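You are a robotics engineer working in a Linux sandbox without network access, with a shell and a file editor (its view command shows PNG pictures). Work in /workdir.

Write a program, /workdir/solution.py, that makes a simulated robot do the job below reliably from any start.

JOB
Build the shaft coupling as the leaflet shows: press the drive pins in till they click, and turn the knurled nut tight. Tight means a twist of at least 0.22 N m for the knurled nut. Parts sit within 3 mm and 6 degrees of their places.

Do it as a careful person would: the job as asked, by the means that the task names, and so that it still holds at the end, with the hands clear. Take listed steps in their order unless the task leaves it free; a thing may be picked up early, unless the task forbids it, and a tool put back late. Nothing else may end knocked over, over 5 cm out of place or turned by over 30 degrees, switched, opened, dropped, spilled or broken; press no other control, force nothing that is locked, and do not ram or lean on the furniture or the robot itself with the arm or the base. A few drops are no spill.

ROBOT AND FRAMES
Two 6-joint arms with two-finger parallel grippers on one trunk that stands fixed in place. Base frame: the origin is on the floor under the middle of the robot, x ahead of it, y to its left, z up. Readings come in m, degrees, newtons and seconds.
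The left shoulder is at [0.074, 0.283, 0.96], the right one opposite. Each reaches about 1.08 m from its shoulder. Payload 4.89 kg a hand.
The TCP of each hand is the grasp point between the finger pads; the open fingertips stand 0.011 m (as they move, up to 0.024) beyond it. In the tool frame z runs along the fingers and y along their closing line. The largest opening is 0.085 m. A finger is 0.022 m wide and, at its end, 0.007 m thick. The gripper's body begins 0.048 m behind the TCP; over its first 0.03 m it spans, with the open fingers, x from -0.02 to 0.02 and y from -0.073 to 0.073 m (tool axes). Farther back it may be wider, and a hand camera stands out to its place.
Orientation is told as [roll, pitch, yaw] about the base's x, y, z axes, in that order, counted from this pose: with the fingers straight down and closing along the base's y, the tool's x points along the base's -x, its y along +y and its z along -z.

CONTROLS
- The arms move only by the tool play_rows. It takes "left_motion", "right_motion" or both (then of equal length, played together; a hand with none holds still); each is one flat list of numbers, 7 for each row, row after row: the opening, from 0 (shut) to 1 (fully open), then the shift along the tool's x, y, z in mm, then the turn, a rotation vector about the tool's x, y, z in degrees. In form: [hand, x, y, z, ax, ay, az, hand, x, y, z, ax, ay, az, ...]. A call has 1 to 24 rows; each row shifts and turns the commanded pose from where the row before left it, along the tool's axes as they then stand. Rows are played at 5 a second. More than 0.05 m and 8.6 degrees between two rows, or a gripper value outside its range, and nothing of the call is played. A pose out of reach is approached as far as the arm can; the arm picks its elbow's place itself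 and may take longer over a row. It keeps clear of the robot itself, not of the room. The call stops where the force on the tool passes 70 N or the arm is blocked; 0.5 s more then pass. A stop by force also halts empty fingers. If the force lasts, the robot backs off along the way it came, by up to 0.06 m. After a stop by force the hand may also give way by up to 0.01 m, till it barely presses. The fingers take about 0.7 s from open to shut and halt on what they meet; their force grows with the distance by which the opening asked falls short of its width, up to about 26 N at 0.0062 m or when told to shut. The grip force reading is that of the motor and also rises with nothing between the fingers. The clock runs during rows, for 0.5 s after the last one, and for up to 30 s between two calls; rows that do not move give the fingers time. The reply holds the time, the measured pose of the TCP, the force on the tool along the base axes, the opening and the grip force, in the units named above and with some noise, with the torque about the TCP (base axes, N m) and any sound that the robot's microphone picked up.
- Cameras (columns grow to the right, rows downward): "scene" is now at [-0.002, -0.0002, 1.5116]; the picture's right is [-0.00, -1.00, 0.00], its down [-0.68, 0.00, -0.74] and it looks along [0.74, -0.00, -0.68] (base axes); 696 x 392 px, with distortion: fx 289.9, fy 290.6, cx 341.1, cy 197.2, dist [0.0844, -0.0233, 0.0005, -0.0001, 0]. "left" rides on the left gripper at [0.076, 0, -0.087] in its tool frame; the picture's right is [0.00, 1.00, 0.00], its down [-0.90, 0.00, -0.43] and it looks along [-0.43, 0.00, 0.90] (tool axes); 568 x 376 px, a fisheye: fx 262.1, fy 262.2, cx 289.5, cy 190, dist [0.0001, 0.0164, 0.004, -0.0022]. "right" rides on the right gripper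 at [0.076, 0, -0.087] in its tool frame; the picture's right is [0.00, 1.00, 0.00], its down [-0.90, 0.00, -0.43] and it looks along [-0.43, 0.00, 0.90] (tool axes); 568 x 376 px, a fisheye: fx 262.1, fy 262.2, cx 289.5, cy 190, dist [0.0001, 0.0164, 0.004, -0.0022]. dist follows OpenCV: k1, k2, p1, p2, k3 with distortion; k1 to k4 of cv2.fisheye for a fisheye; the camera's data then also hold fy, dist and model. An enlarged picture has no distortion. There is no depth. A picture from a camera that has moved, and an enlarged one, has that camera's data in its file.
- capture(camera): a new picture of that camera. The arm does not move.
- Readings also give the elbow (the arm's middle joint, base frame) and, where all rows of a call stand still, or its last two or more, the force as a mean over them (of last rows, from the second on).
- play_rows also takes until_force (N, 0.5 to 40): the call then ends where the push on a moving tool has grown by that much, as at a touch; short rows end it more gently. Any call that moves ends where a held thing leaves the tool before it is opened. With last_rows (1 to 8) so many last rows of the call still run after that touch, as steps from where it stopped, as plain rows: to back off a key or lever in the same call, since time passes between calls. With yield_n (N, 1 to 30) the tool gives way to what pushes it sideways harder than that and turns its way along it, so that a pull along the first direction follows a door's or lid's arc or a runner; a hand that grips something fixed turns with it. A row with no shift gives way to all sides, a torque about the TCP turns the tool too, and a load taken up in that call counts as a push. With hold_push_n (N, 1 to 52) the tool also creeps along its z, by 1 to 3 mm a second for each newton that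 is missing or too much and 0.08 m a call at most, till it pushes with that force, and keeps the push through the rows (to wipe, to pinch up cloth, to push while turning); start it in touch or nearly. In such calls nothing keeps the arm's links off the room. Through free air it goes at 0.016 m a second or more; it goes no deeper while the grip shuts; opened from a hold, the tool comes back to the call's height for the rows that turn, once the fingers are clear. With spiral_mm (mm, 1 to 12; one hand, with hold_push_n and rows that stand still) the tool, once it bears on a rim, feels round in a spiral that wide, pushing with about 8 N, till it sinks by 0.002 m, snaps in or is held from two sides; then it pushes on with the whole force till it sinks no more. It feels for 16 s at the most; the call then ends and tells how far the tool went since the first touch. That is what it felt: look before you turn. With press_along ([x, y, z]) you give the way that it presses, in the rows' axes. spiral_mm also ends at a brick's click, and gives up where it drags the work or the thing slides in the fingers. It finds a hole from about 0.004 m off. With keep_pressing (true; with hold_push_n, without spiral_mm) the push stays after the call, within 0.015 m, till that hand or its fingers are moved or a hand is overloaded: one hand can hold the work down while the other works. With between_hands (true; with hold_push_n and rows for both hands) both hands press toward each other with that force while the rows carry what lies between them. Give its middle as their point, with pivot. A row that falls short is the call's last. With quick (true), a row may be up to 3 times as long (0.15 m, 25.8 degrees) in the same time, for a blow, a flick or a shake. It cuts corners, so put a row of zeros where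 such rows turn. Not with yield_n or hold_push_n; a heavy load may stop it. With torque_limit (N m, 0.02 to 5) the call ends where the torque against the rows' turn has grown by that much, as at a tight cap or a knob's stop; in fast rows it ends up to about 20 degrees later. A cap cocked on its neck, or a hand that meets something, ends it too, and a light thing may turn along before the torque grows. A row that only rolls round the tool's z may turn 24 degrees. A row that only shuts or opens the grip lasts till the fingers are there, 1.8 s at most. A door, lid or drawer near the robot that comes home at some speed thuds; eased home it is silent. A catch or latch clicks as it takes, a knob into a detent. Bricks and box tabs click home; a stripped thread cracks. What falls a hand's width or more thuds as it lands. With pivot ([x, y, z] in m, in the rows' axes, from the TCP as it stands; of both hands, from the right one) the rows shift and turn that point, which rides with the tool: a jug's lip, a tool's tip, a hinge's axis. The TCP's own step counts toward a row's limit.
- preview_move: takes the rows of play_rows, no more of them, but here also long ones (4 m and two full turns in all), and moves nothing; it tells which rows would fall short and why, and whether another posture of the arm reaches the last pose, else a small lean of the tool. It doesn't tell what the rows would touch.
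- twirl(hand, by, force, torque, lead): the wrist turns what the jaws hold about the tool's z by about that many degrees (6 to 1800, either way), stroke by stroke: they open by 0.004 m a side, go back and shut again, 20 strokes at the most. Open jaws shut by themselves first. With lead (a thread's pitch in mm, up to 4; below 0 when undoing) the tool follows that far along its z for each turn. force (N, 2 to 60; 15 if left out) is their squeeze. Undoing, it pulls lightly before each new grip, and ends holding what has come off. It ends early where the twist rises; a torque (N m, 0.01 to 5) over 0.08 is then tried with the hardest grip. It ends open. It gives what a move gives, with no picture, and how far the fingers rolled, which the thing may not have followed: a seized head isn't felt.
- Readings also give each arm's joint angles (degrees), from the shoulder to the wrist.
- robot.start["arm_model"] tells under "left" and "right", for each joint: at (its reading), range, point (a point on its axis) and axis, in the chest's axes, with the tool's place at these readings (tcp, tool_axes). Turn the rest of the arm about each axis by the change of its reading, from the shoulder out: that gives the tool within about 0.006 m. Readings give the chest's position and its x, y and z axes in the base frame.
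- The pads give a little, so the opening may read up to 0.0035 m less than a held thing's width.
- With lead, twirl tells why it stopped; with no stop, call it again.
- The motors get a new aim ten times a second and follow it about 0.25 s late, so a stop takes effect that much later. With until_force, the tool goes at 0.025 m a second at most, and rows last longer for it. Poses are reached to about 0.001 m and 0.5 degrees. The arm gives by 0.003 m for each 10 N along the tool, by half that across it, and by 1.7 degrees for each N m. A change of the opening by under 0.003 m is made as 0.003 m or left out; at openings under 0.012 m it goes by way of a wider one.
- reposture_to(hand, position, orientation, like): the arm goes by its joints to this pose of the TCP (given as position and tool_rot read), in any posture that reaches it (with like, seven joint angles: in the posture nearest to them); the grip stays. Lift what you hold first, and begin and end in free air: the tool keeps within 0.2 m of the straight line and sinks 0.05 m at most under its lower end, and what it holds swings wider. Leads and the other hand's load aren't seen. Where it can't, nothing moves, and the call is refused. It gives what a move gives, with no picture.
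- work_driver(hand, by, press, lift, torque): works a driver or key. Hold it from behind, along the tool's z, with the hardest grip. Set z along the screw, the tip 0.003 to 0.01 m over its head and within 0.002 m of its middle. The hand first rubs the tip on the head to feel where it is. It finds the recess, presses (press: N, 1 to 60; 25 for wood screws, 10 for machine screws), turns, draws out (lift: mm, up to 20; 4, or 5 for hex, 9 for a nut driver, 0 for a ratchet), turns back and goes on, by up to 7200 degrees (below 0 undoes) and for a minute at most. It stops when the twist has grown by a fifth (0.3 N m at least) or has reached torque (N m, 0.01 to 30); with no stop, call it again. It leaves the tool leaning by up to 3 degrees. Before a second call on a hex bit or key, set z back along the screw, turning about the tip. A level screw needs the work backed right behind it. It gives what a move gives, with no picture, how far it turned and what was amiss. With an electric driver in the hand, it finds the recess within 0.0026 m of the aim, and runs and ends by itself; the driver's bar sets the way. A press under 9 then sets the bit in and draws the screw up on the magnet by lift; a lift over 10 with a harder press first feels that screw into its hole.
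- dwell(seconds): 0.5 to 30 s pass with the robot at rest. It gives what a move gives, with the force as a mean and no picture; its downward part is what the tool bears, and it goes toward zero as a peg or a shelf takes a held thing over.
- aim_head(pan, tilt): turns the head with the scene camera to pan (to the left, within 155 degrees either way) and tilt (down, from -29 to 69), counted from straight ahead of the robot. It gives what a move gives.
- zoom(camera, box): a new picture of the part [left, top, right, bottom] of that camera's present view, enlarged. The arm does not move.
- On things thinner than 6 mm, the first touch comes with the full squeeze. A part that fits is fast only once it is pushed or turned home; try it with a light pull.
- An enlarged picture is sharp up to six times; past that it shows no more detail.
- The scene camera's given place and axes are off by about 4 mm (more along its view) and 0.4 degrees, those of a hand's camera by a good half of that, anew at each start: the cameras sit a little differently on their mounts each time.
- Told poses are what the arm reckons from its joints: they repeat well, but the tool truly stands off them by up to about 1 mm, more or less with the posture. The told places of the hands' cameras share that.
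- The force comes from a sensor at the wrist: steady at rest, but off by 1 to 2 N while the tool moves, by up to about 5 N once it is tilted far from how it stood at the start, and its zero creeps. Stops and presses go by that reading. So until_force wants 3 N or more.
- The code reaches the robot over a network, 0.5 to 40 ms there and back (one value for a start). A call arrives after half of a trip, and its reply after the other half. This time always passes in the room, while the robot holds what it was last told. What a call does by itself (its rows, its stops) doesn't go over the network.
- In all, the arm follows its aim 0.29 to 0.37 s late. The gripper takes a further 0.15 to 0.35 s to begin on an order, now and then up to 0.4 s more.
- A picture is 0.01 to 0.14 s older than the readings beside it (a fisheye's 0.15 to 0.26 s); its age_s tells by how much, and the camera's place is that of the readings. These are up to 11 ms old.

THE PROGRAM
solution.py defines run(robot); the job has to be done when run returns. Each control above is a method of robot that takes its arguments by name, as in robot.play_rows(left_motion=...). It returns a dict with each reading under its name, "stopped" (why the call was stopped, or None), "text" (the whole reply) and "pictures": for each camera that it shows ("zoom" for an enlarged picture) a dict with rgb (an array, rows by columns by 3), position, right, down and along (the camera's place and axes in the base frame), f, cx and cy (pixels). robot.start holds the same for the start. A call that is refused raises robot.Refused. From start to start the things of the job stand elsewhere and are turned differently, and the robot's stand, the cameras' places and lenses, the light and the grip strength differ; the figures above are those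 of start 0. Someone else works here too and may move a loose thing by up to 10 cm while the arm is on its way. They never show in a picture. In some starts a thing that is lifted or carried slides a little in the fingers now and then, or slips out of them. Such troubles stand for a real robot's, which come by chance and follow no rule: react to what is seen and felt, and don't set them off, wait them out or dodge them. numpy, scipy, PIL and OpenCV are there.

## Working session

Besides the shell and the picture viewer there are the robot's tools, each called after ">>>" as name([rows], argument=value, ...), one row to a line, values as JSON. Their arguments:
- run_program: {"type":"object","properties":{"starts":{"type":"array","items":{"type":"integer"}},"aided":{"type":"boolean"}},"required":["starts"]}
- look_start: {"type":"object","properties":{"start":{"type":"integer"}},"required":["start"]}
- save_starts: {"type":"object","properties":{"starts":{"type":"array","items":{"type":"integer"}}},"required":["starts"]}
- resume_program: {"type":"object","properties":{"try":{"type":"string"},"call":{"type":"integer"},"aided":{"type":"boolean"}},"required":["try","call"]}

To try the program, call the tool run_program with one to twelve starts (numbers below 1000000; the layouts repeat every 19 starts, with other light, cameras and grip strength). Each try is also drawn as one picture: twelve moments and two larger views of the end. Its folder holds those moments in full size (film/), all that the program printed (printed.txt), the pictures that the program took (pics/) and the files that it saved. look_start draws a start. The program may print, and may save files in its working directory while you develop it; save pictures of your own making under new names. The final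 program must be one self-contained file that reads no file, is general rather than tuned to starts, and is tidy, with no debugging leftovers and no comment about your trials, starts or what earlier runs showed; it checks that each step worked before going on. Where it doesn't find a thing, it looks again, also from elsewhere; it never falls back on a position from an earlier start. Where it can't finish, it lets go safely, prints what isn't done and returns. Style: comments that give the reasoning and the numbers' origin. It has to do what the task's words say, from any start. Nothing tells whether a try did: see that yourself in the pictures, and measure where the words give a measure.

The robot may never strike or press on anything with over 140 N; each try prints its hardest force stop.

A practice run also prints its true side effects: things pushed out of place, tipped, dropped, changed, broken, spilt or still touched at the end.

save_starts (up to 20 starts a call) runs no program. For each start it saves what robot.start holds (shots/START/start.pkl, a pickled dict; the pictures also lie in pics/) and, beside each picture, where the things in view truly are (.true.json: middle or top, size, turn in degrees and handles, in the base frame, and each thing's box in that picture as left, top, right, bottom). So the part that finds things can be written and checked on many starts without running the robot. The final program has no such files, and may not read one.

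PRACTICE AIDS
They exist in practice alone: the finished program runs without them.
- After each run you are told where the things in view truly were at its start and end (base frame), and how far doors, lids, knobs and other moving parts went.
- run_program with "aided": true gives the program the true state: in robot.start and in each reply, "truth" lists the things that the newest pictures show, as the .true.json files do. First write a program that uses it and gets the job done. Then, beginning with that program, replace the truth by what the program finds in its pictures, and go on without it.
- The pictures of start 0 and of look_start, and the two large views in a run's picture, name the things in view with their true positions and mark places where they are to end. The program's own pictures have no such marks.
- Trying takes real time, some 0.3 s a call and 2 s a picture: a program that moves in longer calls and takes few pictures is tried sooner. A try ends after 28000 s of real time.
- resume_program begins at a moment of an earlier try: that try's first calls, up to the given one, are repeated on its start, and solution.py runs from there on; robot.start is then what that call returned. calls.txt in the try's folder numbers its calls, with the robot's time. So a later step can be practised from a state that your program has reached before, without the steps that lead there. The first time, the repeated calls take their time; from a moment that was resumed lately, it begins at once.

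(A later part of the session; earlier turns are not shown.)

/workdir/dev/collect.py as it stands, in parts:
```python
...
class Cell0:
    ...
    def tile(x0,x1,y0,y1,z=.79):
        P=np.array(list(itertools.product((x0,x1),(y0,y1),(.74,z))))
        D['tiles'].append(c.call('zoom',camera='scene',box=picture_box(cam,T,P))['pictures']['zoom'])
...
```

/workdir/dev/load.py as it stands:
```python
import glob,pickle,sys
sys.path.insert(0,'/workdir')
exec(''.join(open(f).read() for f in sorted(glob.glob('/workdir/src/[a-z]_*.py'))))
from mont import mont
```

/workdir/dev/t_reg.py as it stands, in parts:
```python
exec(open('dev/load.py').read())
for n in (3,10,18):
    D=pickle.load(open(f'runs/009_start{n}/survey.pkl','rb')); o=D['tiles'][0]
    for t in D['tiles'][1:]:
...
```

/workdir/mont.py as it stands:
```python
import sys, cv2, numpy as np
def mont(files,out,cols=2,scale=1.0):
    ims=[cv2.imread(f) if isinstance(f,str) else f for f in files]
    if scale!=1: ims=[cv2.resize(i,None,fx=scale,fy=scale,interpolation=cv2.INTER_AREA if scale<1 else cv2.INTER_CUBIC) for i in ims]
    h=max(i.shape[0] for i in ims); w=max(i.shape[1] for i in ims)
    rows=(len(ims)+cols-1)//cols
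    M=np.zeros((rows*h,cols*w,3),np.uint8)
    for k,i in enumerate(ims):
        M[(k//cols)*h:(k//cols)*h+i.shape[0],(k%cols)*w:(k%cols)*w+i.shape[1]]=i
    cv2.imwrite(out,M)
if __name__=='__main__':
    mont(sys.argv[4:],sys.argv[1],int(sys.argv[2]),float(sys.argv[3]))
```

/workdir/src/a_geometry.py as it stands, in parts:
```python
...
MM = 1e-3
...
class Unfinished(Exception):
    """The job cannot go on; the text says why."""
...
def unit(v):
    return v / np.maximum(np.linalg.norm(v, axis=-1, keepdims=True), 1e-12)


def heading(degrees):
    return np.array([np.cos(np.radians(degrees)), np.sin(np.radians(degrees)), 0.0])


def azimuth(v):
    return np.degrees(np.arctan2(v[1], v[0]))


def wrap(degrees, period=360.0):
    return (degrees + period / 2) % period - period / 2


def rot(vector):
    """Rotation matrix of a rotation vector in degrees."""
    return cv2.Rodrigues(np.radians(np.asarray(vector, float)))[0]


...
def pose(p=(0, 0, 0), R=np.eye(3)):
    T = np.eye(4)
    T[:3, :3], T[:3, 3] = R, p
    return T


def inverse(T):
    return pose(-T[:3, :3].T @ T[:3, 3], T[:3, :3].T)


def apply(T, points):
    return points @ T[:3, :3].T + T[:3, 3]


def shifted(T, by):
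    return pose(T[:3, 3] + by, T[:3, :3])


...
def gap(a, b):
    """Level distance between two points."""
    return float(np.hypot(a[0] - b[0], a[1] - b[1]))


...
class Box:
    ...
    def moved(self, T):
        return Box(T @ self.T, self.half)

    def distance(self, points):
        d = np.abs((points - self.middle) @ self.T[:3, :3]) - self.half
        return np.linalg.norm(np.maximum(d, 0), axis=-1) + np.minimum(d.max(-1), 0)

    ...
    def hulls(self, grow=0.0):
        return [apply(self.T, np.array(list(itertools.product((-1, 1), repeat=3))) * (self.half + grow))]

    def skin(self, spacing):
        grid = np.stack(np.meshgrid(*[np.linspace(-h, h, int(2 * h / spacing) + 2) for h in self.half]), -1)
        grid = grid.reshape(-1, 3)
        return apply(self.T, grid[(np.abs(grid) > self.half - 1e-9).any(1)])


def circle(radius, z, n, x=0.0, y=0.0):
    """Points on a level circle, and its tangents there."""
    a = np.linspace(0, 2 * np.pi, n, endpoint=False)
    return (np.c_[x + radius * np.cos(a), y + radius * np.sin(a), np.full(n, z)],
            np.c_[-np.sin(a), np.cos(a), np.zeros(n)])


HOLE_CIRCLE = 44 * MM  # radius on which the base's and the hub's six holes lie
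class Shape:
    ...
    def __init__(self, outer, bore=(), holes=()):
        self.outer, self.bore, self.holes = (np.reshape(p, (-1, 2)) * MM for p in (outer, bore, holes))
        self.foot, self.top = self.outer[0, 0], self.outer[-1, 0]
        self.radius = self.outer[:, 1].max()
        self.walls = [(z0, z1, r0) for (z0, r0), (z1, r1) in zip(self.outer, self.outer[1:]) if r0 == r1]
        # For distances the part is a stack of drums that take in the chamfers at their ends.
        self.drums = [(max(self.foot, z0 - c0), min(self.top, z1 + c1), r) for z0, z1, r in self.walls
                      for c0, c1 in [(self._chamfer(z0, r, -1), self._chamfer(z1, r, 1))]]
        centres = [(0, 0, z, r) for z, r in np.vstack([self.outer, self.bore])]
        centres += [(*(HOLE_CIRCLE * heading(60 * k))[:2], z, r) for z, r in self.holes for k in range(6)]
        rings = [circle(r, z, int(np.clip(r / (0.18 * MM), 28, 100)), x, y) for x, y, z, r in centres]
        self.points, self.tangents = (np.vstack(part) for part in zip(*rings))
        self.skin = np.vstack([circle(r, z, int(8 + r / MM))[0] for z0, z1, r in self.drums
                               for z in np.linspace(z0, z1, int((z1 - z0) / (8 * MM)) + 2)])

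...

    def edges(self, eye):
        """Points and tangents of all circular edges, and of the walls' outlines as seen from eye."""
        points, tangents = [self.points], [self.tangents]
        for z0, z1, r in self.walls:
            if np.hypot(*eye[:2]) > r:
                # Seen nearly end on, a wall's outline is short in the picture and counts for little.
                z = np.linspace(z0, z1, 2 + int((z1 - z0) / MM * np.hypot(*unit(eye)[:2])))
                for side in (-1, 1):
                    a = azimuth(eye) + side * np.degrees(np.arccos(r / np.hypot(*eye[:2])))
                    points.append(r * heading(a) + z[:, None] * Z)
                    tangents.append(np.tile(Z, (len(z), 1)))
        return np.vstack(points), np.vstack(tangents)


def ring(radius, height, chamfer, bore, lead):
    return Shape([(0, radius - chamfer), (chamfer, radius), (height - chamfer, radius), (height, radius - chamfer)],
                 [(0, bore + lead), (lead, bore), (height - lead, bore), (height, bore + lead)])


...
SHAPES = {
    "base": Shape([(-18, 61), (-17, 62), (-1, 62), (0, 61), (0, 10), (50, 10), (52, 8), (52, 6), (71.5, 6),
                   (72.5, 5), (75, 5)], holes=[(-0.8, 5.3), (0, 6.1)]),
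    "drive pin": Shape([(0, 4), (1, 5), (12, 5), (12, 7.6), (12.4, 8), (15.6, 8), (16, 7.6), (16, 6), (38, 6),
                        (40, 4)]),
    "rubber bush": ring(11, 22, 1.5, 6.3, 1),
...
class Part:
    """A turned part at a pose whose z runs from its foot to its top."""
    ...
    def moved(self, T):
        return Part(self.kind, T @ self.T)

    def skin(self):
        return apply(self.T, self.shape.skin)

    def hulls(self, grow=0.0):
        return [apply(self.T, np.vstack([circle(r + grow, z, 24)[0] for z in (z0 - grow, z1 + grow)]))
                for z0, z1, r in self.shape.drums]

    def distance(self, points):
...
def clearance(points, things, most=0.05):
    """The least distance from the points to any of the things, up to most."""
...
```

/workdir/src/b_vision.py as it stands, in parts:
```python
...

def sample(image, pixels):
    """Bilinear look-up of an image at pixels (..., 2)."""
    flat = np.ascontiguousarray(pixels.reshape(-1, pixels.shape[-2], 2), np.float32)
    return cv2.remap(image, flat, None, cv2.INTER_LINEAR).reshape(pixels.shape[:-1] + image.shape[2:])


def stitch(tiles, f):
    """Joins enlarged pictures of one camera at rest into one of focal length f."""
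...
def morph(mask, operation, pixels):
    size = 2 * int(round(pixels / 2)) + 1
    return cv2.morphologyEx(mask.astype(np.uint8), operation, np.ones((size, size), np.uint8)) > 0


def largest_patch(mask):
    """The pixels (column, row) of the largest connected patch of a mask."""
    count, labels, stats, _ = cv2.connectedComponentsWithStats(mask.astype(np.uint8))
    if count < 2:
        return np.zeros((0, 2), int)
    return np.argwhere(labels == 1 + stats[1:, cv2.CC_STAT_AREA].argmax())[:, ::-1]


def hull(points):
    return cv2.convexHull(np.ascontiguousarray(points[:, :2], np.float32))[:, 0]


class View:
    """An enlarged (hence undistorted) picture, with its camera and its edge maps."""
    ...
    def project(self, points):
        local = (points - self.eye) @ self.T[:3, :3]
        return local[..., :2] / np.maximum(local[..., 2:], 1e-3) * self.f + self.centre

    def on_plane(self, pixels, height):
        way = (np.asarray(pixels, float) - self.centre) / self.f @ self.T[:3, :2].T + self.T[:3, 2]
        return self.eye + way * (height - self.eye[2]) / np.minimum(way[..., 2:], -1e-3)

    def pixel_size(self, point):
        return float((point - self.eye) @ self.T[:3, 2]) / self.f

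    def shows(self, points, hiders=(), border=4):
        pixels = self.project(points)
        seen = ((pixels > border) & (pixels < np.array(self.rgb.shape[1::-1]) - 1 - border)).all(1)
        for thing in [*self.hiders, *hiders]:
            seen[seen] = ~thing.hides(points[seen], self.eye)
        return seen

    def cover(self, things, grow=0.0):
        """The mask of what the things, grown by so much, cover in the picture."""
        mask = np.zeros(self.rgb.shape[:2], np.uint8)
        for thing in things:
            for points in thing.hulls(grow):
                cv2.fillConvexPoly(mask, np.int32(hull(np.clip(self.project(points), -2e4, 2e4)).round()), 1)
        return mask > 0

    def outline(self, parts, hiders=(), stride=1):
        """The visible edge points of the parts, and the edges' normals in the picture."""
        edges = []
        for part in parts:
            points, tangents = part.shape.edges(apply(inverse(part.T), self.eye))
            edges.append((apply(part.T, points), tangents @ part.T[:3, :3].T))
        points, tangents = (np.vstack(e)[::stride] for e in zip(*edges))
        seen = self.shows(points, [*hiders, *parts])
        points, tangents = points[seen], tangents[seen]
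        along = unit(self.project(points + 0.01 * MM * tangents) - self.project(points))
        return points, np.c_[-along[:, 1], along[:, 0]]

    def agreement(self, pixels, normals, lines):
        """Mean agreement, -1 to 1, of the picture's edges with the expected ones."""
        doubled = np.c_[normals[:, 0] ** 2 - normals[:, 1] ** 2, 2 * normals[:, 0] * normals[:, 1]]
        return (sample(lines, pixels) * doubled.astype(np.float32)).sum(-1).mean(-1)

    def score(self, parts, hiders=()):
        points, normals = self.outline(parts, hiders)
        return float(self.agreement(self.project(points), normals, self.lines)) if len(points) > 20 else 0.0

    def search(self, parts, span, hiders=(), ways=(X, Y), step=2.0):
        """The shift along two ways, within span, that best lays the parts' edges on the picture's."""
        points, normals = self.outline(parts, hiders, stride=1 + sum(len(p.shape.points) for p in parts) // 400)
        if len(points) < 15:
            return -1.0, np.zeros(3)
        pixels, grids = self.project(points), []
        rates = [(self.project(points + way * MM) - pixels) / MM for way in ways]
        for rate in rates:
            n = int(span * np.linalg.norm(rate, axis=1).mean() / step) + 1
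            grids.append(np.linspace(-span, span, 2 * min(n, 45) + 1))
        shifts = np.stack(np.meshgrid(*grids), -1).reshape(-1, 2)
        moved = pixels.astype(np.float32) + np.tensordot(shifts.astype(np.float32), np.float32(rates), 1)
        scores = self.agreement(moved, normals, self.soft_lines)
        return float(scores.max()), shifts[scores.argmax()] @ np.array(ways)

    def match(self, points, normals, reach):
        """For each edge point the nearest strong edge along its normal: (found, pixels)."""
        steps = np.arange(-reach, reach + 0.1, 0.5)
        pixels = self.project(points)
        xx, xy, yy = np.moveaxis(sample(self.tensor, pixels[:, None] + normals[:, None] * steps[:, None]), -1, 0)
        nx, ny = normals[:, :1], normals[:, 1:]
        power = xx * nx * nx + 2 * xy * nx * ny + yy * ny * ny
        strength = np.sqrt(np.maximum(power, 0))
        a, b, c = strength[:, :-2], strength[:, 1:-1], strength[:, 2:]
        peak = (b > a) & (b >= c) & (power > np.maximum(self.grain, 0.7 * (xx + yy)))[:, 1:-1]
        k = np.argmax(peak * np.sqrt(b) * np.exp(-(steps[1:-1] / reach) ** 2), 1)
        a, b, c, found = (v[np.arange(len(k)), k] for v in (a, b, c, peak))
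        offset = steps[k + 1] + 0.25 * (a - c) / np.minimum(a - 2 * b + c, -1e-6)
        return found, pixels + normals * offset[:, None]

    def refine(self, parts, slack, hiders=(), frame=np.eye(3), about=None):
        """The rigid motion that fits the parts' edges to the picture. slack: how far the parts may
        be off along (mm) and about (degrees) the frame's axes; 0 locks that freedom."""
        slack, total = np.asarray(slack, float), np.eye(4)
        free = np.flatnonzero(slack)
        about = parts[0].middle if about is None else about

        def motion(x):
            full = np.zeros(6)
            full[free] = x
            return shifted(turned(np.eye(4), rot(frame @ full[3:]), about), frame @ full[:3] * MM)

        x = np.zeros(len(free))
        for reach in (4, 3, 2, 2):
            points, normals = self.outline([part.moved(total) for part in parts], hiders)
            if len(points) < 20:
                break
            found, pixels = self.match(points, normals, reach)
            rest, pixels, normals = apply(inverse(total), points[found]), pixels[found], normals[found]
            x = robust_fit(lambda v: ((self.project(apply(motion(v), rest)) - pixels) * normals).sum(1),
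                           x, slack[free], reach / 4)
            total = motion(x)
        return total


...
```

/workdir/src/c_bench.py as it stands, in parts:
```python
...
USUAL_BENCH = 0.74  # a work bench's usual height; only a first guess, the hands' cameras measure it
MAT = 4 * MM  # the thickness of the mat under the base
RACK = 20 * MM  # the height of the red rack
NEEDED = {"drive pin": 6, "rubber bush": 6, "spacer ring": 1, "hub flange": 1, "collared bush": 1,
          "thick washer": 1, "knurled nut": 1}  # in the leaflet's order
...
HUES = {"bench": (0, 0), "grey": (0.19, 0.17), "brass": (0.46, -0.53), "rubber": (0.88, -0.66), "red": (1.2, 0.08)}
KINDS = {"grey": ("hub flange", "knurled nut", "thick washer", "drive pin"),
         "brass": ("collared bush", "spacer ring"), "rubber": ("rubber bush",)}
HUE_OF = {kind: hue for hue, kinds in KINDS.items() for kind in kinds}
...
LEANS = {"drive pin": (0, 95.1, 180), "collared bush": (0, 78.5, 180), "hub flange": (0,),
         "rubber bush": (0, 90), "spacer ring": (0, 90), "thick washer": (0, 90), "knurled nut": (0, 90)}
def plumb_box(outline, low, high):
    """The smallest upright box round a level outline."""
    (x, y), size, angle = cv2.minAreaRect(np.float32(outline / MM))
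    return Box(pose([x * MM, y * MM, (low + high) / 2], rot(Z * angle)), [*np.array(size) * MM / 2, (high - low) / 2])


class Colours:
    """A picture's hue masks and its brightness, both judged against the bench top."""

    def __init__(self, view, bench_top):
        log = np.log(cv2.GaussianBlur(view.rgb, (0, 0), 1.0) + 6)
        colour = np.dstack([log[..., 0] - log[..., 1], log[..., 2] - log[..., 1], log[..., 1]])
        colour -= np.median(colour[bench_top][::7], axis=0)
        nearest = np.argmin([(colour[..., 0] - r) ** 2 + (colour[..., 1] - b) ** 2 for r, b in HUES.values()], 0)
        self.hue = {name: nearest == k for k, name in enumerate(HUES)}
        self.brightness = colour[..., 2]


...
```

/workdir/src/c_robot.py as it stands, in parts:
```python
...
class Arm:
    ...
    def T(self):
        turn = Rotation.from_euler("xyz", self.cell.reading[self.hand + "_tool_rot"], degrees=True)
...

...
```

```bash
cd /workdir && git init -q 2>/dev/null; mv src/c_robot.py src/d_robot.py; python3 - <<'E'
p='src/c_bench.py'; s=open(p).read()
s=s[:s.index('class Colours:')]
s+='''def straight_edge(pixels):
    """The line, in homogeneous form, on which most of a row of pixels lie."""
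    points = np.c_[pixels, np.ones(len(pixels))]
    some = points[::len(points) // 16 + 1]
    lines = np.array([np.cross(a, b) for a, b in itertools.combinations(some, 2)])
    lines /= np.linalg.norm(lines[:, :2], axis=1, keepdims=True)
    return lines[np.minimum(np.abs(lines @ points.T), 3).sum(1).argmin()]


class Colours:
    """A picture's hue masks and its brightness, both judged against the bench top."""

    def __init__(self, view, bench_top):
        log = np.log(cv2.GaussianBlur(view.rgb, (0, 0), 1.0) + 6)
        colour = np.dstack([log[..., 0] - log[..., 1], log[..., 2] - log[..., 1], log[..., 1]])
        colour -= np.median(colour[bench_top][::7], axis=0)
        nearest = np.argmin([(colour[..., 0] - r) ** 2 + (colour[..., 1] - b) ** 2 for r, b in HUES.values()], 0)
        self.hue = {name: nearest == k for k, name in enumerate(HUES)}
        self.brightness = colour[..., 2]


class Bench:
    """What is known of the bench: its furniture, the coupling so far, and the loose parts."""

    def __init__(self, view):
        self.height = USUAL_BENCH
        self.fitted, self.loose, self.strange = [], [], []
        self.map_furniture(view)
        guesses = [Part("base", pose(self.mat.middle + Z * (MAT / 2 - SHAPES["base"].foot), rot(Z * yaw)))
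                   for yaw in range(0, 60, 10)]
        _, shift, base = max(((*view.search([guess], 0.035), guess) for guess in guesses), key=lambda found: found[0])
        base = base.moved(pose(shift))
        self.base = base.moved(view.refine([base], (5, 5, 0, 0, 0, 5)))
        if view.score([self.base]) < 0.3:
            raise Unfinished("the base flange is not to be seen")

    def map_furniture(self, view):
        """Outlines the top, the mat, the rack and the leaflet in a picture of the whole bench."""
        colours = Colours(view, view.cover([Box(pose([0.8, 0, self.height]), [0.2, 0.5, 0])]))
        top = hull(largest_patch(morph(colours.hue["bench"], cv2.MORPH_OPEN, 15)))
        self.top = plumb_box(view.on_plane(top, self.height)[:, :2], self.height - 0.03, self.height)
        on_top = view.cover([self.face()])

        def footprint(mask, height):
            # A block's footprint lies under its picture both at its foot's level and at its top's.
            patch = largest_patch(morph(morph(mask & on_top, cv2.MORPH_CLOSE, 25), cv2.MORPH_OPEN, 51))
            if not len(patch):
                raise Unfinished("the bench does not look as the leaflet's job needs it")
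            low, high = (hull(view.on_plane(hull(patch), self.height + h) / MM) for h in (0, height))
            return plumb_box(cv2.intersectConvexConvex(low, high)[1][:, 0] * MM, self.height, self.height + height)

        self.mat = footprint(colours.hue["grey"] & (colours.brightness < -0.4), MAT)
        self.rack = footprint(colours.hue["red"], RACK)
        self.leaflet = self.find_leaflet(view, colours)

    def find_leaflet(self, view, colours):
        """The bright card stands on its lower edge; its upper edge, as long, gives its lean."""
        above = view.cover([Box(shifted(self.top.T, 0.2 * Z), self.top.half * [1, 0.9, 12])])
        patch = largest_patch(morph((colours.brightness > 0.38) & above, cv2.MORPH_CLOSE, 9))
        sides = []
        for k, way in ((1, -1), (0, 1), (1, 1), (0, -1)):  # lower, left, upper and right side
            ordered = patch[np.argsort(way * patch[:, k])]
            sides.append(straight_edge(ordered[np.unique(ordered[:, 1 - k], return_index=True)[1]]))
        corners = np.cross(sides, np.roll(sides, 1, 0))
        corners = corners[:, :2] / corners[:, 2:]
        feet = view.on_plane(corners[:2], self.height)
        along = unit(feet[1] - feet[0])
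        ways = np.array([np.cross(along, Z), Z])
        up = least_squares(lambda v: (view.project(feet + v @ ways) - corners[:1:-1]).ravel(), [0.1, 0.3]).x @ ways
        R = np.array([np.cross(along, unit(up)), along, unit(up)]).T
        half = [5 * MM, gap(*feet) / 2 + 3 * MM, np.linalg.norm(up) / 2 + 3 * MM]
        return Box(pose(feet.mean(0) + up / 2 + R[:, 0] * 4 * MM, R), half)

    def face(self):
        """The top's face, short of its rim."""
        return Box(shifted(self.top.T, Z * self.top.half[2]), self.top.half * [1, 1, 0] - [0.01, 0.01, 0])

    def coupling(self):
        return [self.base, *self.fitted]

    def things(self, but=()):
        """All that stands on the bench."""
        everything = [self.mat, self.rack, self.leaflet, *self.coupling(), *self.loose, *self.strange]
        return [thing for thing in everything if thing not in but]

    def level(self, point):
        """The height on which a part would rest there."""
        for block in (self.rack, self.mat):
            if block.distance(np.array([*point[:2], block.middle[2]])) <= 0:
                return block.middle[2] + block.half[2]
        return self.height

    def resting(self, kind, lean, yaw, point):
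        """A part at rest with its middle over the point."""
        part = Part(kind, pose(R=rot(Z * yaw) @ rot(Y * lean)))
        lowest = min(z * part.axis[2] - r * np.hypot(*part.axis[:2]) for z, r in part.shape.outer)
        return part.moved(pose([*(point - part.middle)[:2], self.level(point) - lowest]))

    def survey(self, view):
        """Brings the loose parts up to date with all that the view shows."""
        region = view.cover([self.face()]) & ~view.cover([*view.hiders, self.leaflet], 3 * MM)
        colours = Colours(view, region & ~view.cover([self.mat, self.rack]))
        # Grey on the dark mat counts only where it is brighter or darker than the mat.
        mat = view.cover([self.mat], 2 * MM)
        if mat.any():
            colours.hue["grey"] &= ~mat | (np.abs(colours.brightness - np.median(colours.brightness[mat])) > 0.3)
        for part in list(self.loose):
            if view.share_shown(part, self.things(but=[part])) > 0.6:
                self.loose.remove(part)
                _, again = self.fit(view, colours, [part], 9 * MM)
                self.loose += [again] if again else []
        self.strange = [thing for thing in self.strange if not view.shows(thing.middle[None], border=30)[0]]
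        for hue, kinds in KINDS.items():
            # The coupling and the rack mirror their neighbours, and hide nothing of another hue.
            known = [part for part in self.coupling() + self.loose if HUE_OF.get(part.kind, "grey") == hue]
            self.discover(view, colours, kinds, colours.hue[hue] & region & ~view.cover(known, 3 * MM))

    def discover(self, view, colours, kinds, mask):
        """Explains patch after patch of the mask by one of the kinds; the rest are strange things."""
        while True:
            middle = view.on_plane(np.array(mask.shape[::-1]) / 2, self.height)
            patch = largest_patch(morph(mask, cv2.MORPH_OPEN, 3 * MM / view.pixel_size(middle)))
            spot = view.on_plane(patch.mean(0), self.height) if len(patch) else middle
            area = len(patch) * view.pixel_size(spot) ** 2
            if area < 110 * MM ** 2:  # a third of a pin
                return
            width = np.ptp(patch, axis=0).max() * view.pixel_size(spot)
            best, found = 0, None
            for lying in (False, True):
                for kind in kinds:
                    # A patch holds a fifth of a part at the least, and three of them at the most.
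                    size = 2 * SHAPES[kind].radius * max(SHAPES[kind].top, SHAPES[kind].radius)
                    guesses = [self.resting(kind, lean, yaw, spot) for lean in LEANS[kind] if (lean > 0) == lying
                               for yaw in self.yaws(kind, lean) if 0.2 < area / size < 6]
                    guesses = [part.moved(pose(view.on_plane(patch.mean(0), part.middle[2]) - part.middle))
                               for part in guesses]
                    merit, part = self.fit(view, colours, guesses, width / 2, patch)
                    if merit > best:
                        best, found = merit, part
                if best > 1.15:
                    break
            if found:
                self.loose.append(found)
                mask = mask & ~view.cover([found], 3 * MM)
            else:
                outline = view.on_plane(hull(patch), self.height + 5 * MM)
                self.strange.append(plumb_box(outline[:, :2], self.height, self.height + 0.02))
                mask = mask.copy()
                cv2.fillConvexPoly(mask.view(np.uint8), np.int32(hull(patch)), 0)

    @staticmethod
    def yaws(kind, lean):
        if kind == "hub flange":
            return range(0, 60, 10)
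        return range(0, 1 if lean % 180 == 0 else 180 if lean == 90 else 360, 15)

    def fit(self, view, colours, guesses, span, patch=None):
        """(merit, part) for the guess that fits best within span, or (0, None). The merit adds the
        agreement of the edges to how well the part and the patch of its hue cover each other."""
        if not guesses:
            return 0, None
        others = [thing for thing in self.things() if gap(thing.middle, guesses[0].middle) < thing.radius + 0.1]
        others = [thing for thing in others if thing is not self.mat]
        searched = sorted(((*view.search([part], span, others), part) for part in guesses), key=lambda s: -s[0])
        best, found = 0, None
        for _, shift, part in searched[:3]:
            part = part.moved(pose(shift))
            rise = self.level(part.middle) - (part.skin()[:, 2].min() if abs(part.axis[2]) > 0.99 else self.level(part.middle - shift))
            part = part.moved(pose(view.on_plane(view.project(part.middle), part.middle[2] + rise) - part.middle))
            turn = 8 if abs(part.axis[2]) < 0.9 or len(part.shape.holes) else 0
            part = part.moved(view.refine([part], (4, 4, 0, 0, 0, turn), others))
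            covered = view.cover([part])
            edges, fill = view.score([part], others), colours.hue[HUE_OF[part.kind]][covered].mean()
            share = 1 if patch is None else covered[patch[:, 1], patch[:, 0]].mean()
            apart = clearance(part.skin(), [thing for thing in others if isinstance(thing, Part)]) > -3 * MM
            if DEBUG: print("   ", part.kind, part.middle.round(3), part.axis.round(2), "edges %.2f fill %.2f share %.2f" % (edges, fill, share), apart)
            if edges > 0.3 and fill > 0.4 and share > 0.2 and apart and edges + fill * share > best:
                best, found = edges + fill * share, part
        return best, found
DEBUG = False
'''
open(p,'w').write(s)
p='src/b_vision.py'; s=open(p).read()
s=s.replace('''    def cover(self''','''    def share_shown(self, part, hiders):
        return self.shows(part.skin(), hiders).mean()

    def cover(self''')
open(p,'w').write(s)
E
cat > dev/t_survey.py <<'E'
exec(open('dev/load.py').read())
import time
def draw(v,b):
    im=np.uint8(v.rgb[...,::-1]).copy()
    for p in b.coupling()+b.loose:
        pts,_=v.outline([p],b.things(but=[p,b.mat]))
        for u in v.project(pts): cv2.circle(im,tuple(np.int32(u.round())),0,(0,255,255),-1)
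        cv2.putText(im,p.kind[:9],tuple(np.int32(v.project(p.middle))+[14,0]),0,.4,(255,255,255))
    for t in [b.mat,b.rack,b.leaflet,b.face()]+b.strange:
        cv2.polylines(im,[np.int32(hull(np.clip(v.project(t.hulls()[0]),-1e4,1e4)))],True,(255,0,255) if t in b.strange else (255,255,0))
    return im
def report(b,truth):
    from collections import Counter
    c=Counter(p.kind for p in b.loose); errs=[]
    for t in truth:
        ps=[p for p in b.loose if p.kind==t['name']]
        if not ps: print('  MISSING',t['name']); continue
        p=min(ps,key=lambda p:gap(p.middle,t['centre'])); e=(p.middle-t['centre'])*1e3; errs.append(e)
        lean=np.degrees(np.arccos(np.clip(p.axis[2],-1,1)))
        if abs(lean-t['tilt'])>8 or np.linalg.norm(e)>25: print('  WRONG',t,p.middle.round(3),lean)
    errs=np.array(errs)
    print('  counts ok' if c==NEEDED else f'  COUNTS {dict(c)}','strange',[(s.middle.round(2)[:2],(s.half*2e3).round()[:2]) for s in b.strange],'err mean',errs.mean(0).round(1),'max dev',np.abs(errs-errs.mean(0)).max(0).round(1))
if __name__=='__main__':
  DEBUG=len(sys.argv)==2
  for n in [int(a) for a in sys.argv[1:]] or (1,3,5,6,10,12,13,15,17,18):
    D=pickle.load(open(f'runs/009_start{n}/survey.pkl','rb'))
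    t0=time.time(); v=View(stitch(D['tiles'],1300)); b=Bench(v); t1=time.time(); b.survey(v)
    L=b.leaflet
    print(n,'t %.1f %.1f'%(t1-t0,time.time()-t1),'base',b.base.foot.round(3),round(wrap(azimuth(b.base.T[:3,0]),60),1),round(v.score([b.base]),2),'mat',(b.mat.half*2e3).round(),(b.mat.middle-b.base.foot).round(3),'rack',(b.rack.half*2e3).round(),'leaflet',(L.half*2e3).round(),'lean %.1f yaw %.1f'%(np.degrees(np.arccos(L.T[2,2])),azimuth(L.T[:3,0])),'top',b.top.middle.round(2),(b.top.half*2).round(2))
    report(b,D['truth'])
    cv2.imwrite(f'tmp/sv{n}.png',draw(v,b))
E
python3 dev/t_survey.py 18
```

```text
    hub flange [ 0.864 -0.347  0.758] [0. 0. 1.] edges 0.62 fill 0.94 share 0.98 True
    hub flange [ 0.863 -0.347  0.758] [0. 0. 1.] edges 0.33 fill 0.94 share 0.98 True
    hub flange [ 0.863 -0.347  0.758] [0. 0. 1.] edges 0.35 fill 0.94 share 0.98 True
    knurled nut [ 0.878 -0.217  0.748] [0. 0. 1.] edges 0.59 fill 0.67 share 1.00 True
    thick washer [ 0.884 -0.218  0.744] [0. 0. 1.] edges 0.75 fill 0.71 share 1.00 True
    drive pin [ 0.867 -0.204  0.76 ] [0. 0. 1.] edges 0.22 fill 0.53 share 0.40 True
    knurled nut [ 1.007 -0.245  0.748] [0. 0. 1.] edges 0.63 fill 0.78 share 1.00 True
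    thick washer [ 1.015 -0.248  0.744] [0. 0. 1.] edges 0.66 fill 0.79 share 0.93 True
    drive pin [ 0.984 -0.242  0.76 ] [0. 0. 1.] edges 0.28 fill 0.81 share 0.56 True
    knurled nut [0.724 0.237 0.748] [0. 0. 1.] edges 0.14 fill 0.28 share 0.93 True
    thick washer [0.717 0.225 0.744] [0. 0. 1.] edges 0.23 fill 0.22 share 0.71 True
    drive pin [0.713 0.223 0.76 ] [0. 0. 1.] edges 0.46 fill 0.65 share 1.00 True
    knurled nut [0.715 0.225 0.757] [-0.38  0.92  0.  ] edges 0.21 fill 0.48 share 0.98 True
    knurled nut [0.714 0.222 0.757] [0.01 1.   0.  ] edges 0.21 fill 0.40 share 0.97 True
    knurled nut [0.713 0.222 0.757] [0.98 0.2  0.  ] edges 0.20 fill 0.28 share 0.95 True
    thick washer [0.714 0.222 0.758] [-0.26  0.97  0.  ] edges 0.22 fill 0.67 share 0.85 True
    thick washer [0.714 0.221 0.758] [-0.68  0.73  0.  ] edges 0.23 fill 0.47 share 0.98 True
    thick washer [0.713 0.224 0.758] [-0.13  0.99  0.  ] edges 0.20 fill 0.61 share 0.98 True
    drive pin [0.736 0.228 0.748] [-0.99 -0.12 -0.09] edges 0.22 fill 0.59 share 0.89 True
    drive pin [0.701 0.219 0.76 ] [ 0.  0. -1.] edges 0.31 fill 0.47 share 0.71 True
    drive pin [0.732 0.215 0.748] [ 0.21 -0.97 -0.09] edges 0.26 fill 0.20 share 0.32 True
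    knurled nut [0.874 0.09  0.748] [0. 0. 1.] edges 0.17 fill 0.23 share 0.63 True
    thick washer [0.854 0.081 0.744] [0. 0. 1.] edges 0.33 fill 0.34 share 0.93 True
    drive pin [0.841 0.067 0.76 ] [0. 0. 1.] edges 0.19 fill 0.22 share 0.31 True
    knurled nut [0.848 0.088 0.757] [0.95 0.32 0.  ] edges 0.23 fill 0.27 share 0.80 True
    knurled nut [0.843 0.087 0.757] [ 1.   -0.02  0.  ] edges 0.20 fill 0.27 share 0.83 True
    knurled nut [0.845 0.062 0.757] [-0.93  0.37  0.  ] edges 0.17 fill 0.17 share 0.50 True
    thick washer [0.837 0.082 0.758] [ 1.   -0.03  0.  ] edges 0.22 fill 0.31 share 0.92 True
    thick washer [0.842 0.086 0.758] [0.95 0.31 0.  ] edges 0.18 fill 0.29 share 0.86 True
    thick washer [0.843 0.067 0.758] [-0.94  0.34  0.  ] edges 0.13 fill 0.22 share 0.62 True
    drive pin [0.851 0.066 0.748] [-0.69  0.71 -0.09] edges 0.26 fill 0.15 share 0.22 True
    drive pin [0.843 0.069 0.748] [-0.96  0.26 -0.09] edges 0.24 fill 0.18 share 0.25 True
    drive pin [0.864 0.062 0.748] [ 0.96 -0.28 -0.09] edges 0.16 fill 0.19 share 0.23 True
    knurled nut [0.783 0.13  0.748] [0. 0. 1.] edges 0.18 fill 0.26 share 0.92 True
    thick washer [0.8   0.137 0.744] [0. 0. 1.] edges 0.11 fill 0.15 share 0.49 True
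    drive pin [0.771 0.118 0.76 ] [0. 0. 1.] edges 0.39 fill 0.61 share 1.00 True
    knurled nut [0.772 0.12  0.757] [-0.13  0.99  0.  ] edges 0.29 fill 0.46 share 0.95 True
    knurled nut [0.775 0.107 0.757] [-0.2   0.98  0.  ] edges 0.26 fill 0.10 share 0.18 True
    knurled nut [0.776 0.129 0.757] [0.23 0.97 0.  ] edges 0.24 fill 0.23 share 0.63 True
    thick washer [0.772 0.119 0.758] [-0.25  0.97  0.  ] edges 0.32 fill 0.62 share 0.99 True
    thick washer [0.772 0.118 0.758] [-0.05  1.    0.  ] edges 0.31 fill 0.63 share 0.97 True
    thick washer [0.772 0.116 0.758] [-0.5   0.87  0.  ] edges 0.29 fill 0.45 share 0.98 True
    drive pin [0.785 0.122 0.748] [-1.    0.01 -0.09] edges 0.32 fill 0.53 share 0.88 True
    drive pin [0.785 0.119 0.748] [-0.96 -0.25 -0.09] edges 0.31 fill 0.57 share 0.97 True
    drive pin [0.765 0.119 0.76 ] [ 0.  0. -1.] edges 0.22 fill 0.49 share 0.84 True
    knurled nut [0.767 0.273 0.748] [0. 0. 1.] edges 0.13 fill 0.25 share 0.95 True
    thick washer [0.761 0.258 0.744] [0. 0. 1.] edges 0.20 fill 0.18 share 0.63 True
    drive pin [0.756 0.258 0.76 ] [0. 0. 1.] edges 0.40 fill 0.57 share 1.00 True
    knurled nut [0.757 0.262 0.757] [-0.22  0.98  0.  ] edges 0.27 fill 0.39 share 0.95 True
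    knurled nut [0.751 0.25  0.757] [ 1.   -0.07  0.  ] edges 0.20 fill 0.19 share 0.71 True
    knurled nut [0.758 0.26  0.757] [-0.5   0.86  0.  ] edges 0.24 fill 0.38 share 0.98 True
    thick washer [0.759 0.266 0.758] [0.23 0.97 0.  ] edges 0.26 fill 0.32 share 0.90 True
    thick washer [0.757 0.262 0.758] [-0.01  1.    0.  ] edges 0.27 fill 0.43 share 0.96 True
    thick washer [0.757 0.26  0.758] [-0.44  0.9   0.  ] edges 0.26 fill 0.56 share 0.95 True
    drive pin [0.778 0.267 0.748] [-0.94 -0.34 -0.09] edges 0.34 fill 0.57 share 1.00 True
    drive pin [0.782 0.257 0.748] [ 0.34 -0.93 -0.09] edges 0.20 fill 0.22 share 0.42 True
    drive pin [0.75  0.257 0.76 ] [ 0.  0. -1.] edges 0.29 fill 0.47 share 0.87 True
    knurled nut [ 0.964 -0.016  0.748] [0. 0. 1.] edges 0.17 fill 0.25 share 0.79 True
    thick washer [ 0.955 -0.023  0.744] [0. 0. 1.] edges 0.23 fill 0.20 share 0.57 True
    drive pin [ 0.955 -0.025  0.76 ] [0. 0. 1.] edges 0.37 fill 0.65 share 1.00 True
    knurled nut [ 0.955 -0.039  0.757] [0.04 1.   0.  ] edges 0.24 fill 0.02 share 0.03 True
    knurled nut [ 0.956 -0.032  0.757] [-0.43  0.9   0.  ] edges 0.26 fill 0.31 share 0.84 True
    knurled nut [ 0.944 -0.021  0.757] [-0.97  0.23  0.  ] edges 0.23 fill 0.21 share 0.71 True
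    thick washer [ 0.956 -0.025  0.758] [-0.08  1.    0.  ] edges 0.43 fill 0.69 share 0.99 True
    thick washer [ 0.954 -0.025  0.758] [0.14 0.99 0.  ] edges 0.35 fill 0.65 share 0.92 True
    thick washer [ 0.954 -0.025  0.758] [-0.1  1.   0. ] edges 0.40 fill 0.65 share 0.95 True
    drive pin [ 0.974 -0.025  0.748] [-1.   -0.03 -0.09] edges 0.30 fill 0.67 share 0.96 True
    drive pin [ 0.953 -0.034  0.748] [ 0.47 -0.88 -0.09] edges 0.23 fill 0.20 share 0.32 True
    drive pin [ 0.96  -0.026  0.748] [ 1.    0.02 -0.09] edges 0.26 fill 0.58 share 0.73 True
    knurled nut [0.944 0.023 0.748] [0. 0. 1.] edges 0.11 fill 0.22 share 0.75 True
    thick washer [0.946 0.022 0.744] [0. 0. 1.] edges 0.12 fill 0.24 share 0.73 True
    drive pin [0.908 0.032 0.764] [0. 0. 1.] edges 0.42 fill 0.59 share 1.00 True
    knurled nut [0.913 0.037 0.757] [-0.04  1.    0.  ] edges 0.30 fill 0.43 share 0.80 True
    knurled nut [0.913 0.037 0.757] [0.2  0.98 0.  ] edges 0.24 fill 0.38 share 0.87 True
    knurled nut [0.938 0.027 0.753] [-0.49  0.87  0.  ] edges 0.21 fill 0.28 share 0.79 True
    thick washer [0.914 0.032 0.758] [0.09 1.   0.  ] edges 0.39 fill 0.64 share 1.00 True
    thick washer [0.915 0.033 0.758] [0.12 0.99 0.  ] edges 0.38 fill 0.64 share 1.00 True
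    thick washer [0.915 0.032 0.758] [-0.18  0.98  0.  ] edges 0.30 fill 0.58 share 0.98 True
    drive pin [0.939 0.033 0.748] [-0.99 -0.06 -0.09] edges 0.38 fill 0.62 share 1.00 True
    drive pin [0.933 0.022 0.748] [-0.08 -0.99 -0.09] edges 0.32 fill 0.22 share 0.41 True
    drive pin [0.946 0.031 0.748] [ 0.99 -0.12 -0.09] edges 0.24 fill 0.49 share 0.73 True
    knurled nut [1.321 0.554 0.748] [0. 0. 1.] edges 0.31 fill 0.78 share 1.00 True
    thick washer [1.322 0.552 0.744] [0. 0. 1.] edges 0.40 fill 0.71 share 1.00 True
    drive pin [1.288 0.551 0.76 ] [0. 0. 1.] edges 0.24 fill 0.57 share 0.42 True
    knurled nut [1.312 0.547 0.757] [0.96 0.28 0.  ] edges 0.37 fill 0.85 share 1.00 True
    knurled nut [1.309 0.549 0.757] [0.91 0.42 0.  ] edges 0.40 fill 0.79 share 1.00 True
    knurled nut [1.311 0.547 0.757] [1.   0.04 0.  ] edges 0.34 fill 0.83 share 1.00 True
    thick washer [1.309 0.547 0.758] [0.9  0.44 0.  ] edges 0.39 fill 0.84 share 1.00 True
    thick washer [1.31  0.547 0.758] [0.94 0.34 0.  ] edges 0.39 fill 0.84 share 1.00 True
    thick washer [1.309 0.547 0.758] [0.78 0.63 0.  ] edges 0.37 fill 0.83 share 1.00 True
    drive pin [1.307 0.557 0.748] [ 0.09 -0.99 -0.09] edges 0.31 fill 0.45 share 1.00 True
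    drive pin [1.307 0.56  0.748] [ 0.12 -0.99 -0.09] edges 0.27 fill 0.42 share 0.94 True
    drive pin [1.305 0.566 0.748] [ 0.23  0.97 -0.09] edges 0.35 fill 0.30 share 0.52 True
    collared bush [ 0.69  -0.256  0.759] [0. 0. 1.] edges 0.82 fill 0.92 share 1.00 True
    spacer ring [ 0.716 -0.266  0.745] [0. 0. 1.] edges 0.60 fill 0.98 share 0.70 True
    collared bush [ 0.802 -0.454  0.759] [0. 0. 1.] edges 0.60 fill 0.52 share 1.00 True
    spacer ring [ 0.833 -0.473  0.745] [0. 0. 1.] edges 0.78 fill 0.85 share 1.00 True
    rubber bush [0.682 0.148 0.751] [0. 0. 1.] edges 0.93 fill 0.77 share 1.00 True
    rubber bush [0.689 0.267 0.751] [0. 0. 1.] edges 0.92 fill 0.75 share 1.00 True
    rubber bush [0.687 0.057 0.751] [0. 0. 1.] edges 0.93 fill 0.75 share 1.00 True
    rubber bush [0.779 0.335 0.751] [0. 0. 1.] edges 0.92 fill 0.75 share 1.00 True
    rubber bush [0.884 0.374 0.751] [0. 0. 1.] edges 0.91 fill 0.74 share 1.00 True
    rubber bush [1.008 0.271 0.751] [0. 0. 1.] edges 0.90 fill 0.72 share 1.00 True
18 t 0.9 3.7 base [ 0.836 -0.056  0.762] -29.7 0.58 mat [178. 200.   4.] [-0.    -0.001 -0.02 ] rack [134.  85.  20.] leaflet [ 10. 430. 309.] lean 30.0 yaw 1.5 top [ 0.99 -0.06  0.72] [0.71 1.31 0.03]
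  WRONG {'name': 'drive pin', 'centre': [0.903, 0.037, 0.764], 'size': [0.016, 0.016, 0.04], 'yaw': 67.0, 'tilt': 0, 'foot_top_z': [0.744, 0.784]} [0.771 0.118 0.76 ] 0.0
  WRONG {'name': 'drive pin', 'centre': [0.948, -0.02, 0.76], 'size': [0.016, 0.016, 0.04], 'yaw': -153.0, 'tilt': 0, 'foot_top_z': [0.74, 0.78]} [0.771 0.118 0.76 ] 0.0
  WRONG {'name': 'drive pin', 'centre': [0.85, 0.087, 0.747], 'size': [0.016, 0.016, 0.04], 'yaw': -179.0, 'tilt': 95, 'foot_top_z': [0.736, 0.759]} [0.771 0.118 0.76 ] 0.0
  COUNTS {'hub flange': 1, 'thick washer': 4, 'knurled nut': 1, 'drive pin': 3, 'collared bush': 1, 'spacer ring': 1, 'rubber bush': 6} strange [(array([0.86, 0.08]), array([15., 39.]))] err mean [-20.8  10.4   0.6] max dev [155.9 127.7  12.4]
```

```bash
cd /workdir && python3 - <<'E'
p='src/a_geometry.py'; s=open(p).read()
old=s[s.index("        centres = [(0, 0, z, r)"):s.index("        self.skin = np.vstack")]
new='''        # Every corner of a profile is a circular edge between two faces.
        lines = [(np.zeros(3), self.outer, 1), (np.zeros(3), self.bore, -1)]
        lines += [(HOLE_CIRCLE * heading(60 * k), self.holes, -1) for k in range(6)]
        edges = []
        for centre, profile, way in lines:
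            steps = unit(np.diff(profile, axis=0))
            faces = [(-1, 0) if profile is not self.holes else (0, way), *(way * np.c_[-steps[:, 1], steps[:, 0]]), (1, 0)]
            for k, (z, r) in enumerate(profile):
                outward, tangents = circle(1, 0, int(np.clip(r / (0.18 * MM), 28, 100)))
                edges.append((centre + r * outward + z * Z, tangents,
                              np.stack([up * Z + out * outward for up, out in faces[k:k + 2]], 1)))
        self.points, self.tangents, self.faces = (np.concatenate(e) for e in zip(*edges))
'''
s=s.replace(old,new)
old=s[s.index("    def edges(self, eye):"):s.index("def ring(")]
new='''    def edges(self, eye):
        """Points and tangents of all circular edges and of the walls' outlines as seen from eye,
        and which of them are contours: there the surface turns out of sight."""
        points, tangents = [self.points], [self.tangents]
        for z0, z1, r in self.walls:
            if np.hypot(*eye[:2]) > r:
                # Seen nearly end on, a wall's outline is short in the picture and counts for little.
                z = np.linspace(z0, z1, 2 + int((z1 - z0) / MM * np.hypot(*unit(eye)[:2])))
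                for side in (-1, 1):
                    a = azimuth(eye) + side * np.degrees(np.arccos(r / np.hypot(*eye[:2])))
                    points.append(r * heading(a) + z[:, None] * Z)
                    tangents.append(np.tile(Z, (len(z), 1)))
        contour = np.ones(sum(map(len, points)), bool)
        contour[:len(self.points)] = (self.faces * (eye - self.points)[:, None]).sum(2).prod(1) < 0
        return np.vstack(points), np.vstack(tangents), contour


'''
s=s.replace(old,new)
open(p,'w').write(s)
p='src/b_vision.py'; s=open(p).read()
old=s[s.index("    def outline(self"):s.index("    def match(self")]
new='''    def outline(self, parts, hiders=(), stride=1):
        """The visible edge points of the parts, the edges' normals in the picture, and weights:
        a contour always shows, a crease only where its faces are lit differently."""
        edges = []
        for part in parts:
            points, tangents, contour = part.shape.edges(apply(inverse(part.T), self.eye))
            edges.append((apply(part.T, points), tangents @ part.T[:3, :3].T, np.where(contour, 1, CREASE)))
        points, tangents, weights = (np.concatenate(e)[::stride] for e in zip(*edges))
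        seen = self.shows(points, [*hiders, *parts])
        points, tangents = points[seen], tangents[seen]
        along = unit(self.project(points + 0.01 * MM * tangents) - self.project(points))
        return points, np.c_[-along[:, 1], along[:, 0]], weights[seen]

    @staticmethod
    def agreement(pixels, normals, weights, lines):
        """Mean agreement, -1 to 1, of the picture's edges with the expected ones."""
        doubled = np.c_[normals[:, 0] ** 2 - normals[:, 1] ** 2, 2 * normals[:, 0] * normals[:, 1]]
        return (sample(lines, pixels) * np.float32(doubled * weights[:, None])).sum((-2, -1)) / weights.sum()

    def score(self, parts, hiders=()):
        points, normals, weights = self.outline(parts, hiders)
        return float(self.agreement(self.project(points), normals, weights, self.lines)) if len(points) > 20 else 0.0

    def search(self, parts, span, hiders=(), ways=(X, Y), tint=None):
        """(score, shift): the shift along two ways, within span, that best lays the parts' edges on
        the picture's, and, given a map of their hue (0 to 1), the parts on that hue."""
        points, normals, weights = self.outline(parts, hiders, 1 + sum(len(p.shape.points) for p in parts) // 400)
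        if len(points) < 15:
            return -1.0, np.zeros(3)
        pixels, grids = self.project(points), []
        rates = [(self.project(points + way * MM) - pixels) / MM for way in ways]
        for rate in rates:
            n = int(span * np.linalg.norm(rate, axis=1).mean() / 2) + 1  # steps of two pixels
            grids.append(np.linspace(-span, span, 2 * min(n, 45) + 1))
        shifts = np.stack(np.meshgrid(*grids), -1).reshape(-1, 2)
        moved = np.float32(pixels) + np.tensordot(np.float32(shifts), np.float32(rates), 1)
        scores = self.agreement(moved, normals, weights, self.soft_lines)
        if tint is not None:
            scores += 0.5 * sample(tint, 0.7 * moved + 0.3 * moved.mean(1, keepdims=True)).mean(1)
        return float(scores.max()), shifts[scores.argmax()] @ np.array(ways)

'''
s=s.replace(old,new).replace("points, normals = self.outline([part.moved(total)","points, normals, _ = self.outline([part.moved(total)").replace("def sample(","CREASE = 0.2\n\n\ndef sample(")
open(p,'w').write(s)
p='src/c_bench.py'; s=open(p).read()
s=s.replace('''searched = sorted(((*view.search([part], span, others), part) for part in guesses), key=lambda s: -s[0])''','''tint = np.float32(colours.hue[HUE_OF[guesses[0].kind]])
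        searched = sorted(((*view.search([part], span, others, tint=tint), part) for part in guesses), key=lambda s: -s[0])''')
s=s.replace('''            if DEBUG:''','''            # Only the washer is black.
            if (np.median(colours.brightness[covered]) < -0.75) != (part.kind == "thick washer") and HUE_OF[part.kind] == "grey":
                continue
            if DEBUG:''')
open(p,'w').write(s)
E
sed -i 's/pts,_=v.outline/pts,_,_=v.outline/' dev/t_survey.py; python3 dev/t_survey.py 18 | grep -v 'rubber bush \['
```

```text
    hub flange [ 0.864 -0.347  0.758] [0. 0. 1.] edges 0.74 fill 0.94 share 0.98 True
    hub flange [ 0.863 -0.347  0.758] [0. 0. 1.] edges 0.44 fill 0.94 share 0.98 True
    hub flange [ 0.863 -0.347  0.758] [0. 0. 1.] edges 0.52 fill 0.94 share 0.98 True
    thick washer [ 0.884 -0.218  0.744] [0. 0. 1.] edges 0.84 fill 0.71 share 1.00 True
    knurled nut [ 1.007 -0.245  0.748] [0. 0. 1.] edges 0.59 fill 0.78 share 1.00 True
    drive pin [ 0.984 -0.242  0.76 ] [0. 0. 1.] edges 0.15 fill 0.81 share 0.56 True
    knurled nut [0.722 0.223 0.748] [0. 0. 1.] edges 0.15 fill 0.29 share 0.94 True
    drive pin [0.713 0.223 0.76 ] [0. 0. 1.] edges 0.54 fill 0.65 share 1.00 True
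    knurled nut [0.857 0.091 0.748] [0. 0. 1.] edges 0.23 fill 0.25 share 0.73 True
    drive pin [0.856 0.068 0.76 ] [0. 0. 1.] edges 0.11 fill 0.23 share 0.32 True
    knurled nut [0.848 0.088 0.757] [0.95 0.31 0.  ] edges 0.19 fill 0.27 share 0.80 True
    knurled nut [0.848 0.087 0.757] [ 1.   -0.02  0.  ] edges 0.15 fill 0.26 share 0.80 True
    knurled nut [0.854 0.092 0.757] [0.91 0.42 0.  ] edges 0.13 fill 0.24 share 0.72 True
    drive pin [0.861 0.082 0.748] [-0.    1.   -0.09] edges 0.27 fill 0.61 share 0.91 True
    drive pin [0.849 0.081 0.748] [ 0.03  1.   -0.09] edges 0.36 fill 0.44 share 0.67 True
    drive pin [0.854 0.083 0.748] [-0.35  0.93 -0.09] edges 0.24 fill 0.60 share 0.90 True
    knurled nut [0.78  0.119 0.748] [0. 0. 1.] edges 0.16 fill 0.27 share 0.92 True
    drive pin [0.771 0.118 0.76 ] [0. 0. 1.] edges 0.46 fill 0.61 share 1.00 True
    knurled nut [0.775 0.123 0.757] [-0.12  0.99  0.  ] edges 0.36 fill 0.46 share 0.97 True
    knurled nut [0.777 0.114 0.757] [-0.16  0.99  0.  ] edges 0.22 fill 0.44 share 0.92 True
    knurled nut [0.774 0.121 0.757] [0.23 0.97 0.  ] edges 0.18 fill 0.36 share 1.00 True
    drive pin [0.785 0.122 0.748] [-1.    0.01 -0.09] edges 0.38 fill 0.53 share 0.88 True
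    drive pin [0.784 0.121 0.748] [ 0.96  0.28 -0.09] edges 0.27 fill 0.62 share 0.92 True
    drive pin [0.785 0.119 0.748] [-0.96 -0.25 -0.09] edges 0.38 fill 0.57 share 0.97 True
    knurled nut [0.765 0.258 0.748] [0. 0. 1.] edges 0.14 fill 0.24 share 0.87 True
    drive pin [0.756 0.258 0.76 ] [0. 0. 1.] edges 0.48 fill 0.57 share 1.00 True
    knurled nut [0.76  0.265 0.757] [-0.31  0.95  0.  ] edges 0.29 fill 0.41 share 0.92 True
    knurled nut [0.76  0.265 0.757] [-0.06  1.    0.  ] edges 0.28 fill 0.35 share 0.96 True
    knurled nut [0.758 0.254 0.757] [-0.54  0.84  0.  ] edges 0.11 fill 0.33 share 0.88 True
    drive pin [0.779 0.267 0.748] [-0.94 -0.32 -0.09] edges 0.38 fill 0.57 share 0.99 True
    drive pin [0.771 0.263 0.748] [ 0.95  0.31 -0.09] edges 0.31 fill 0.65 share 0.99 True
    drive pin [0.75  0.257 0.76 ] [ 0.  0. -1.] edges 0.33 fill 0.47 share 0.87 True
    knurled nut [ 0.959 -0.015  0.748] [0. 0. 1.] edges 0.20 fill 0.23 share 0.69 True
    drive pin [ 0.956 -0.025  0.76 ] [0. 0. 1.] edges 0.47 fill 0.64 share 1.00 True
    knurled nut [ 0.954 -0.027  0.757] [0.01 1.   0.  ] edges 0.25 fill 0.47 share 0.86 True
    knurled nut [ 0.955 -0.02   0.757] [0.28 0.96 0.  ] edges 0.24 fill 0.37 share 0.86 True
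    knurled nut [ 0.954 -0.031  0.757] [-0.26  0.97  0.  ] edges 0.20 fill 0.35 share 0.85 True
    drive pin [ 0.974 -0.025  0.748] [-1.   -0.03 -0.09] edges 0.39 fill 0.67 share 0.96 True
    drive pin [ 0.978 -0.025  0.748] [ 0.99 -0.07 -0.09] edges 0.32 fill 0.65 share 0.81 True
    drive pin [ 0.942 -0.023  0.76 ] [ 0.  0. -1.] edges 0.28 fill 0.49 share 0.78 True
    knurled nut [0.944 0.023 0.748] [0. 0. 1.] edges 0.15 fill 0.22 share 0.75 True
    drive pin [0.908 0.032 0.764] [0. 0. 1.] edges 0.53 fill 0.59 share 1.00 True
    knurled nut [0.913 0.037 0.757] [-0.04  1.    0.  ] edges 0.37 fill 0.43 share 0.80 True
    knurled nut [0.913 0.037 0.757] [0.2  0.98 0.  ] edges 0.30 fill 0.38 share 0.87 True
    knurled nut [0.911 0.027 0.757] [-0.29  0.96  0.  ] edges 0.13 fill 0.32 share 0.83 True
    drive pin [0.939 0.033 0.748] [-0.99 -0.06 -0.09] edges 0.44 fill 0.62 share 1.00 True
    drive pin [0.934 0.034 0.748] [ 1.   -0.01 -0.09] edges 0.32 fill 0.71 share 0.99 True
    drive pin [0.925 0.033 0.76 ] [ 0.  0. -1.] edges 0.30 fill 0.57 share 1.00 True
    thick washer [1.323 0.553 0.744] [0. 0. 1.] edges 0.46 fill 0.75 share 1.00 True
    collared bush [ 0.69  -0.256  0.759] [0. 0. 1.] edges 0.87 fill 0.92 share 1.00 True
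    spacer ring [ 0.716 -0.265  0.745] [0. 0. 1.] edges 0.63 fill 0.98 share 0.69 True
    collared bush [ 0.802 -0.454  0.759] [0. 0. 1.] edges 0.56 fill 0.52 share 1.00 True
    spacer ring [ 0.833 -0.473  0.745] [0. 0. 1.] edges 0.83 fill 0.85 share 1.00 True
18 t 0.8 3.5 base [ 0.836 -0.056  0.762] -29.7 0.67 mat [178. 200.   4.] [-0.    -0.001 -0.02 ] rack [134.  85.  20.] leaflet [ 10. 430. 309.] lean 30.0 yaw 1.5 top [ 0.99 -0.06  0.72] [0.71 1.31 0.03]
  COUNTS {'hub flange': 1, 'thick washer': 2, 'knurled nut': 1, 'drive pin': 6, 'collared bush': 1, 'spacer ring': 1, 'rubber bush': 6} strange [] err mean [ 4.2 -6.3  0.1] max dev [5.5 1.4 0.5]
```

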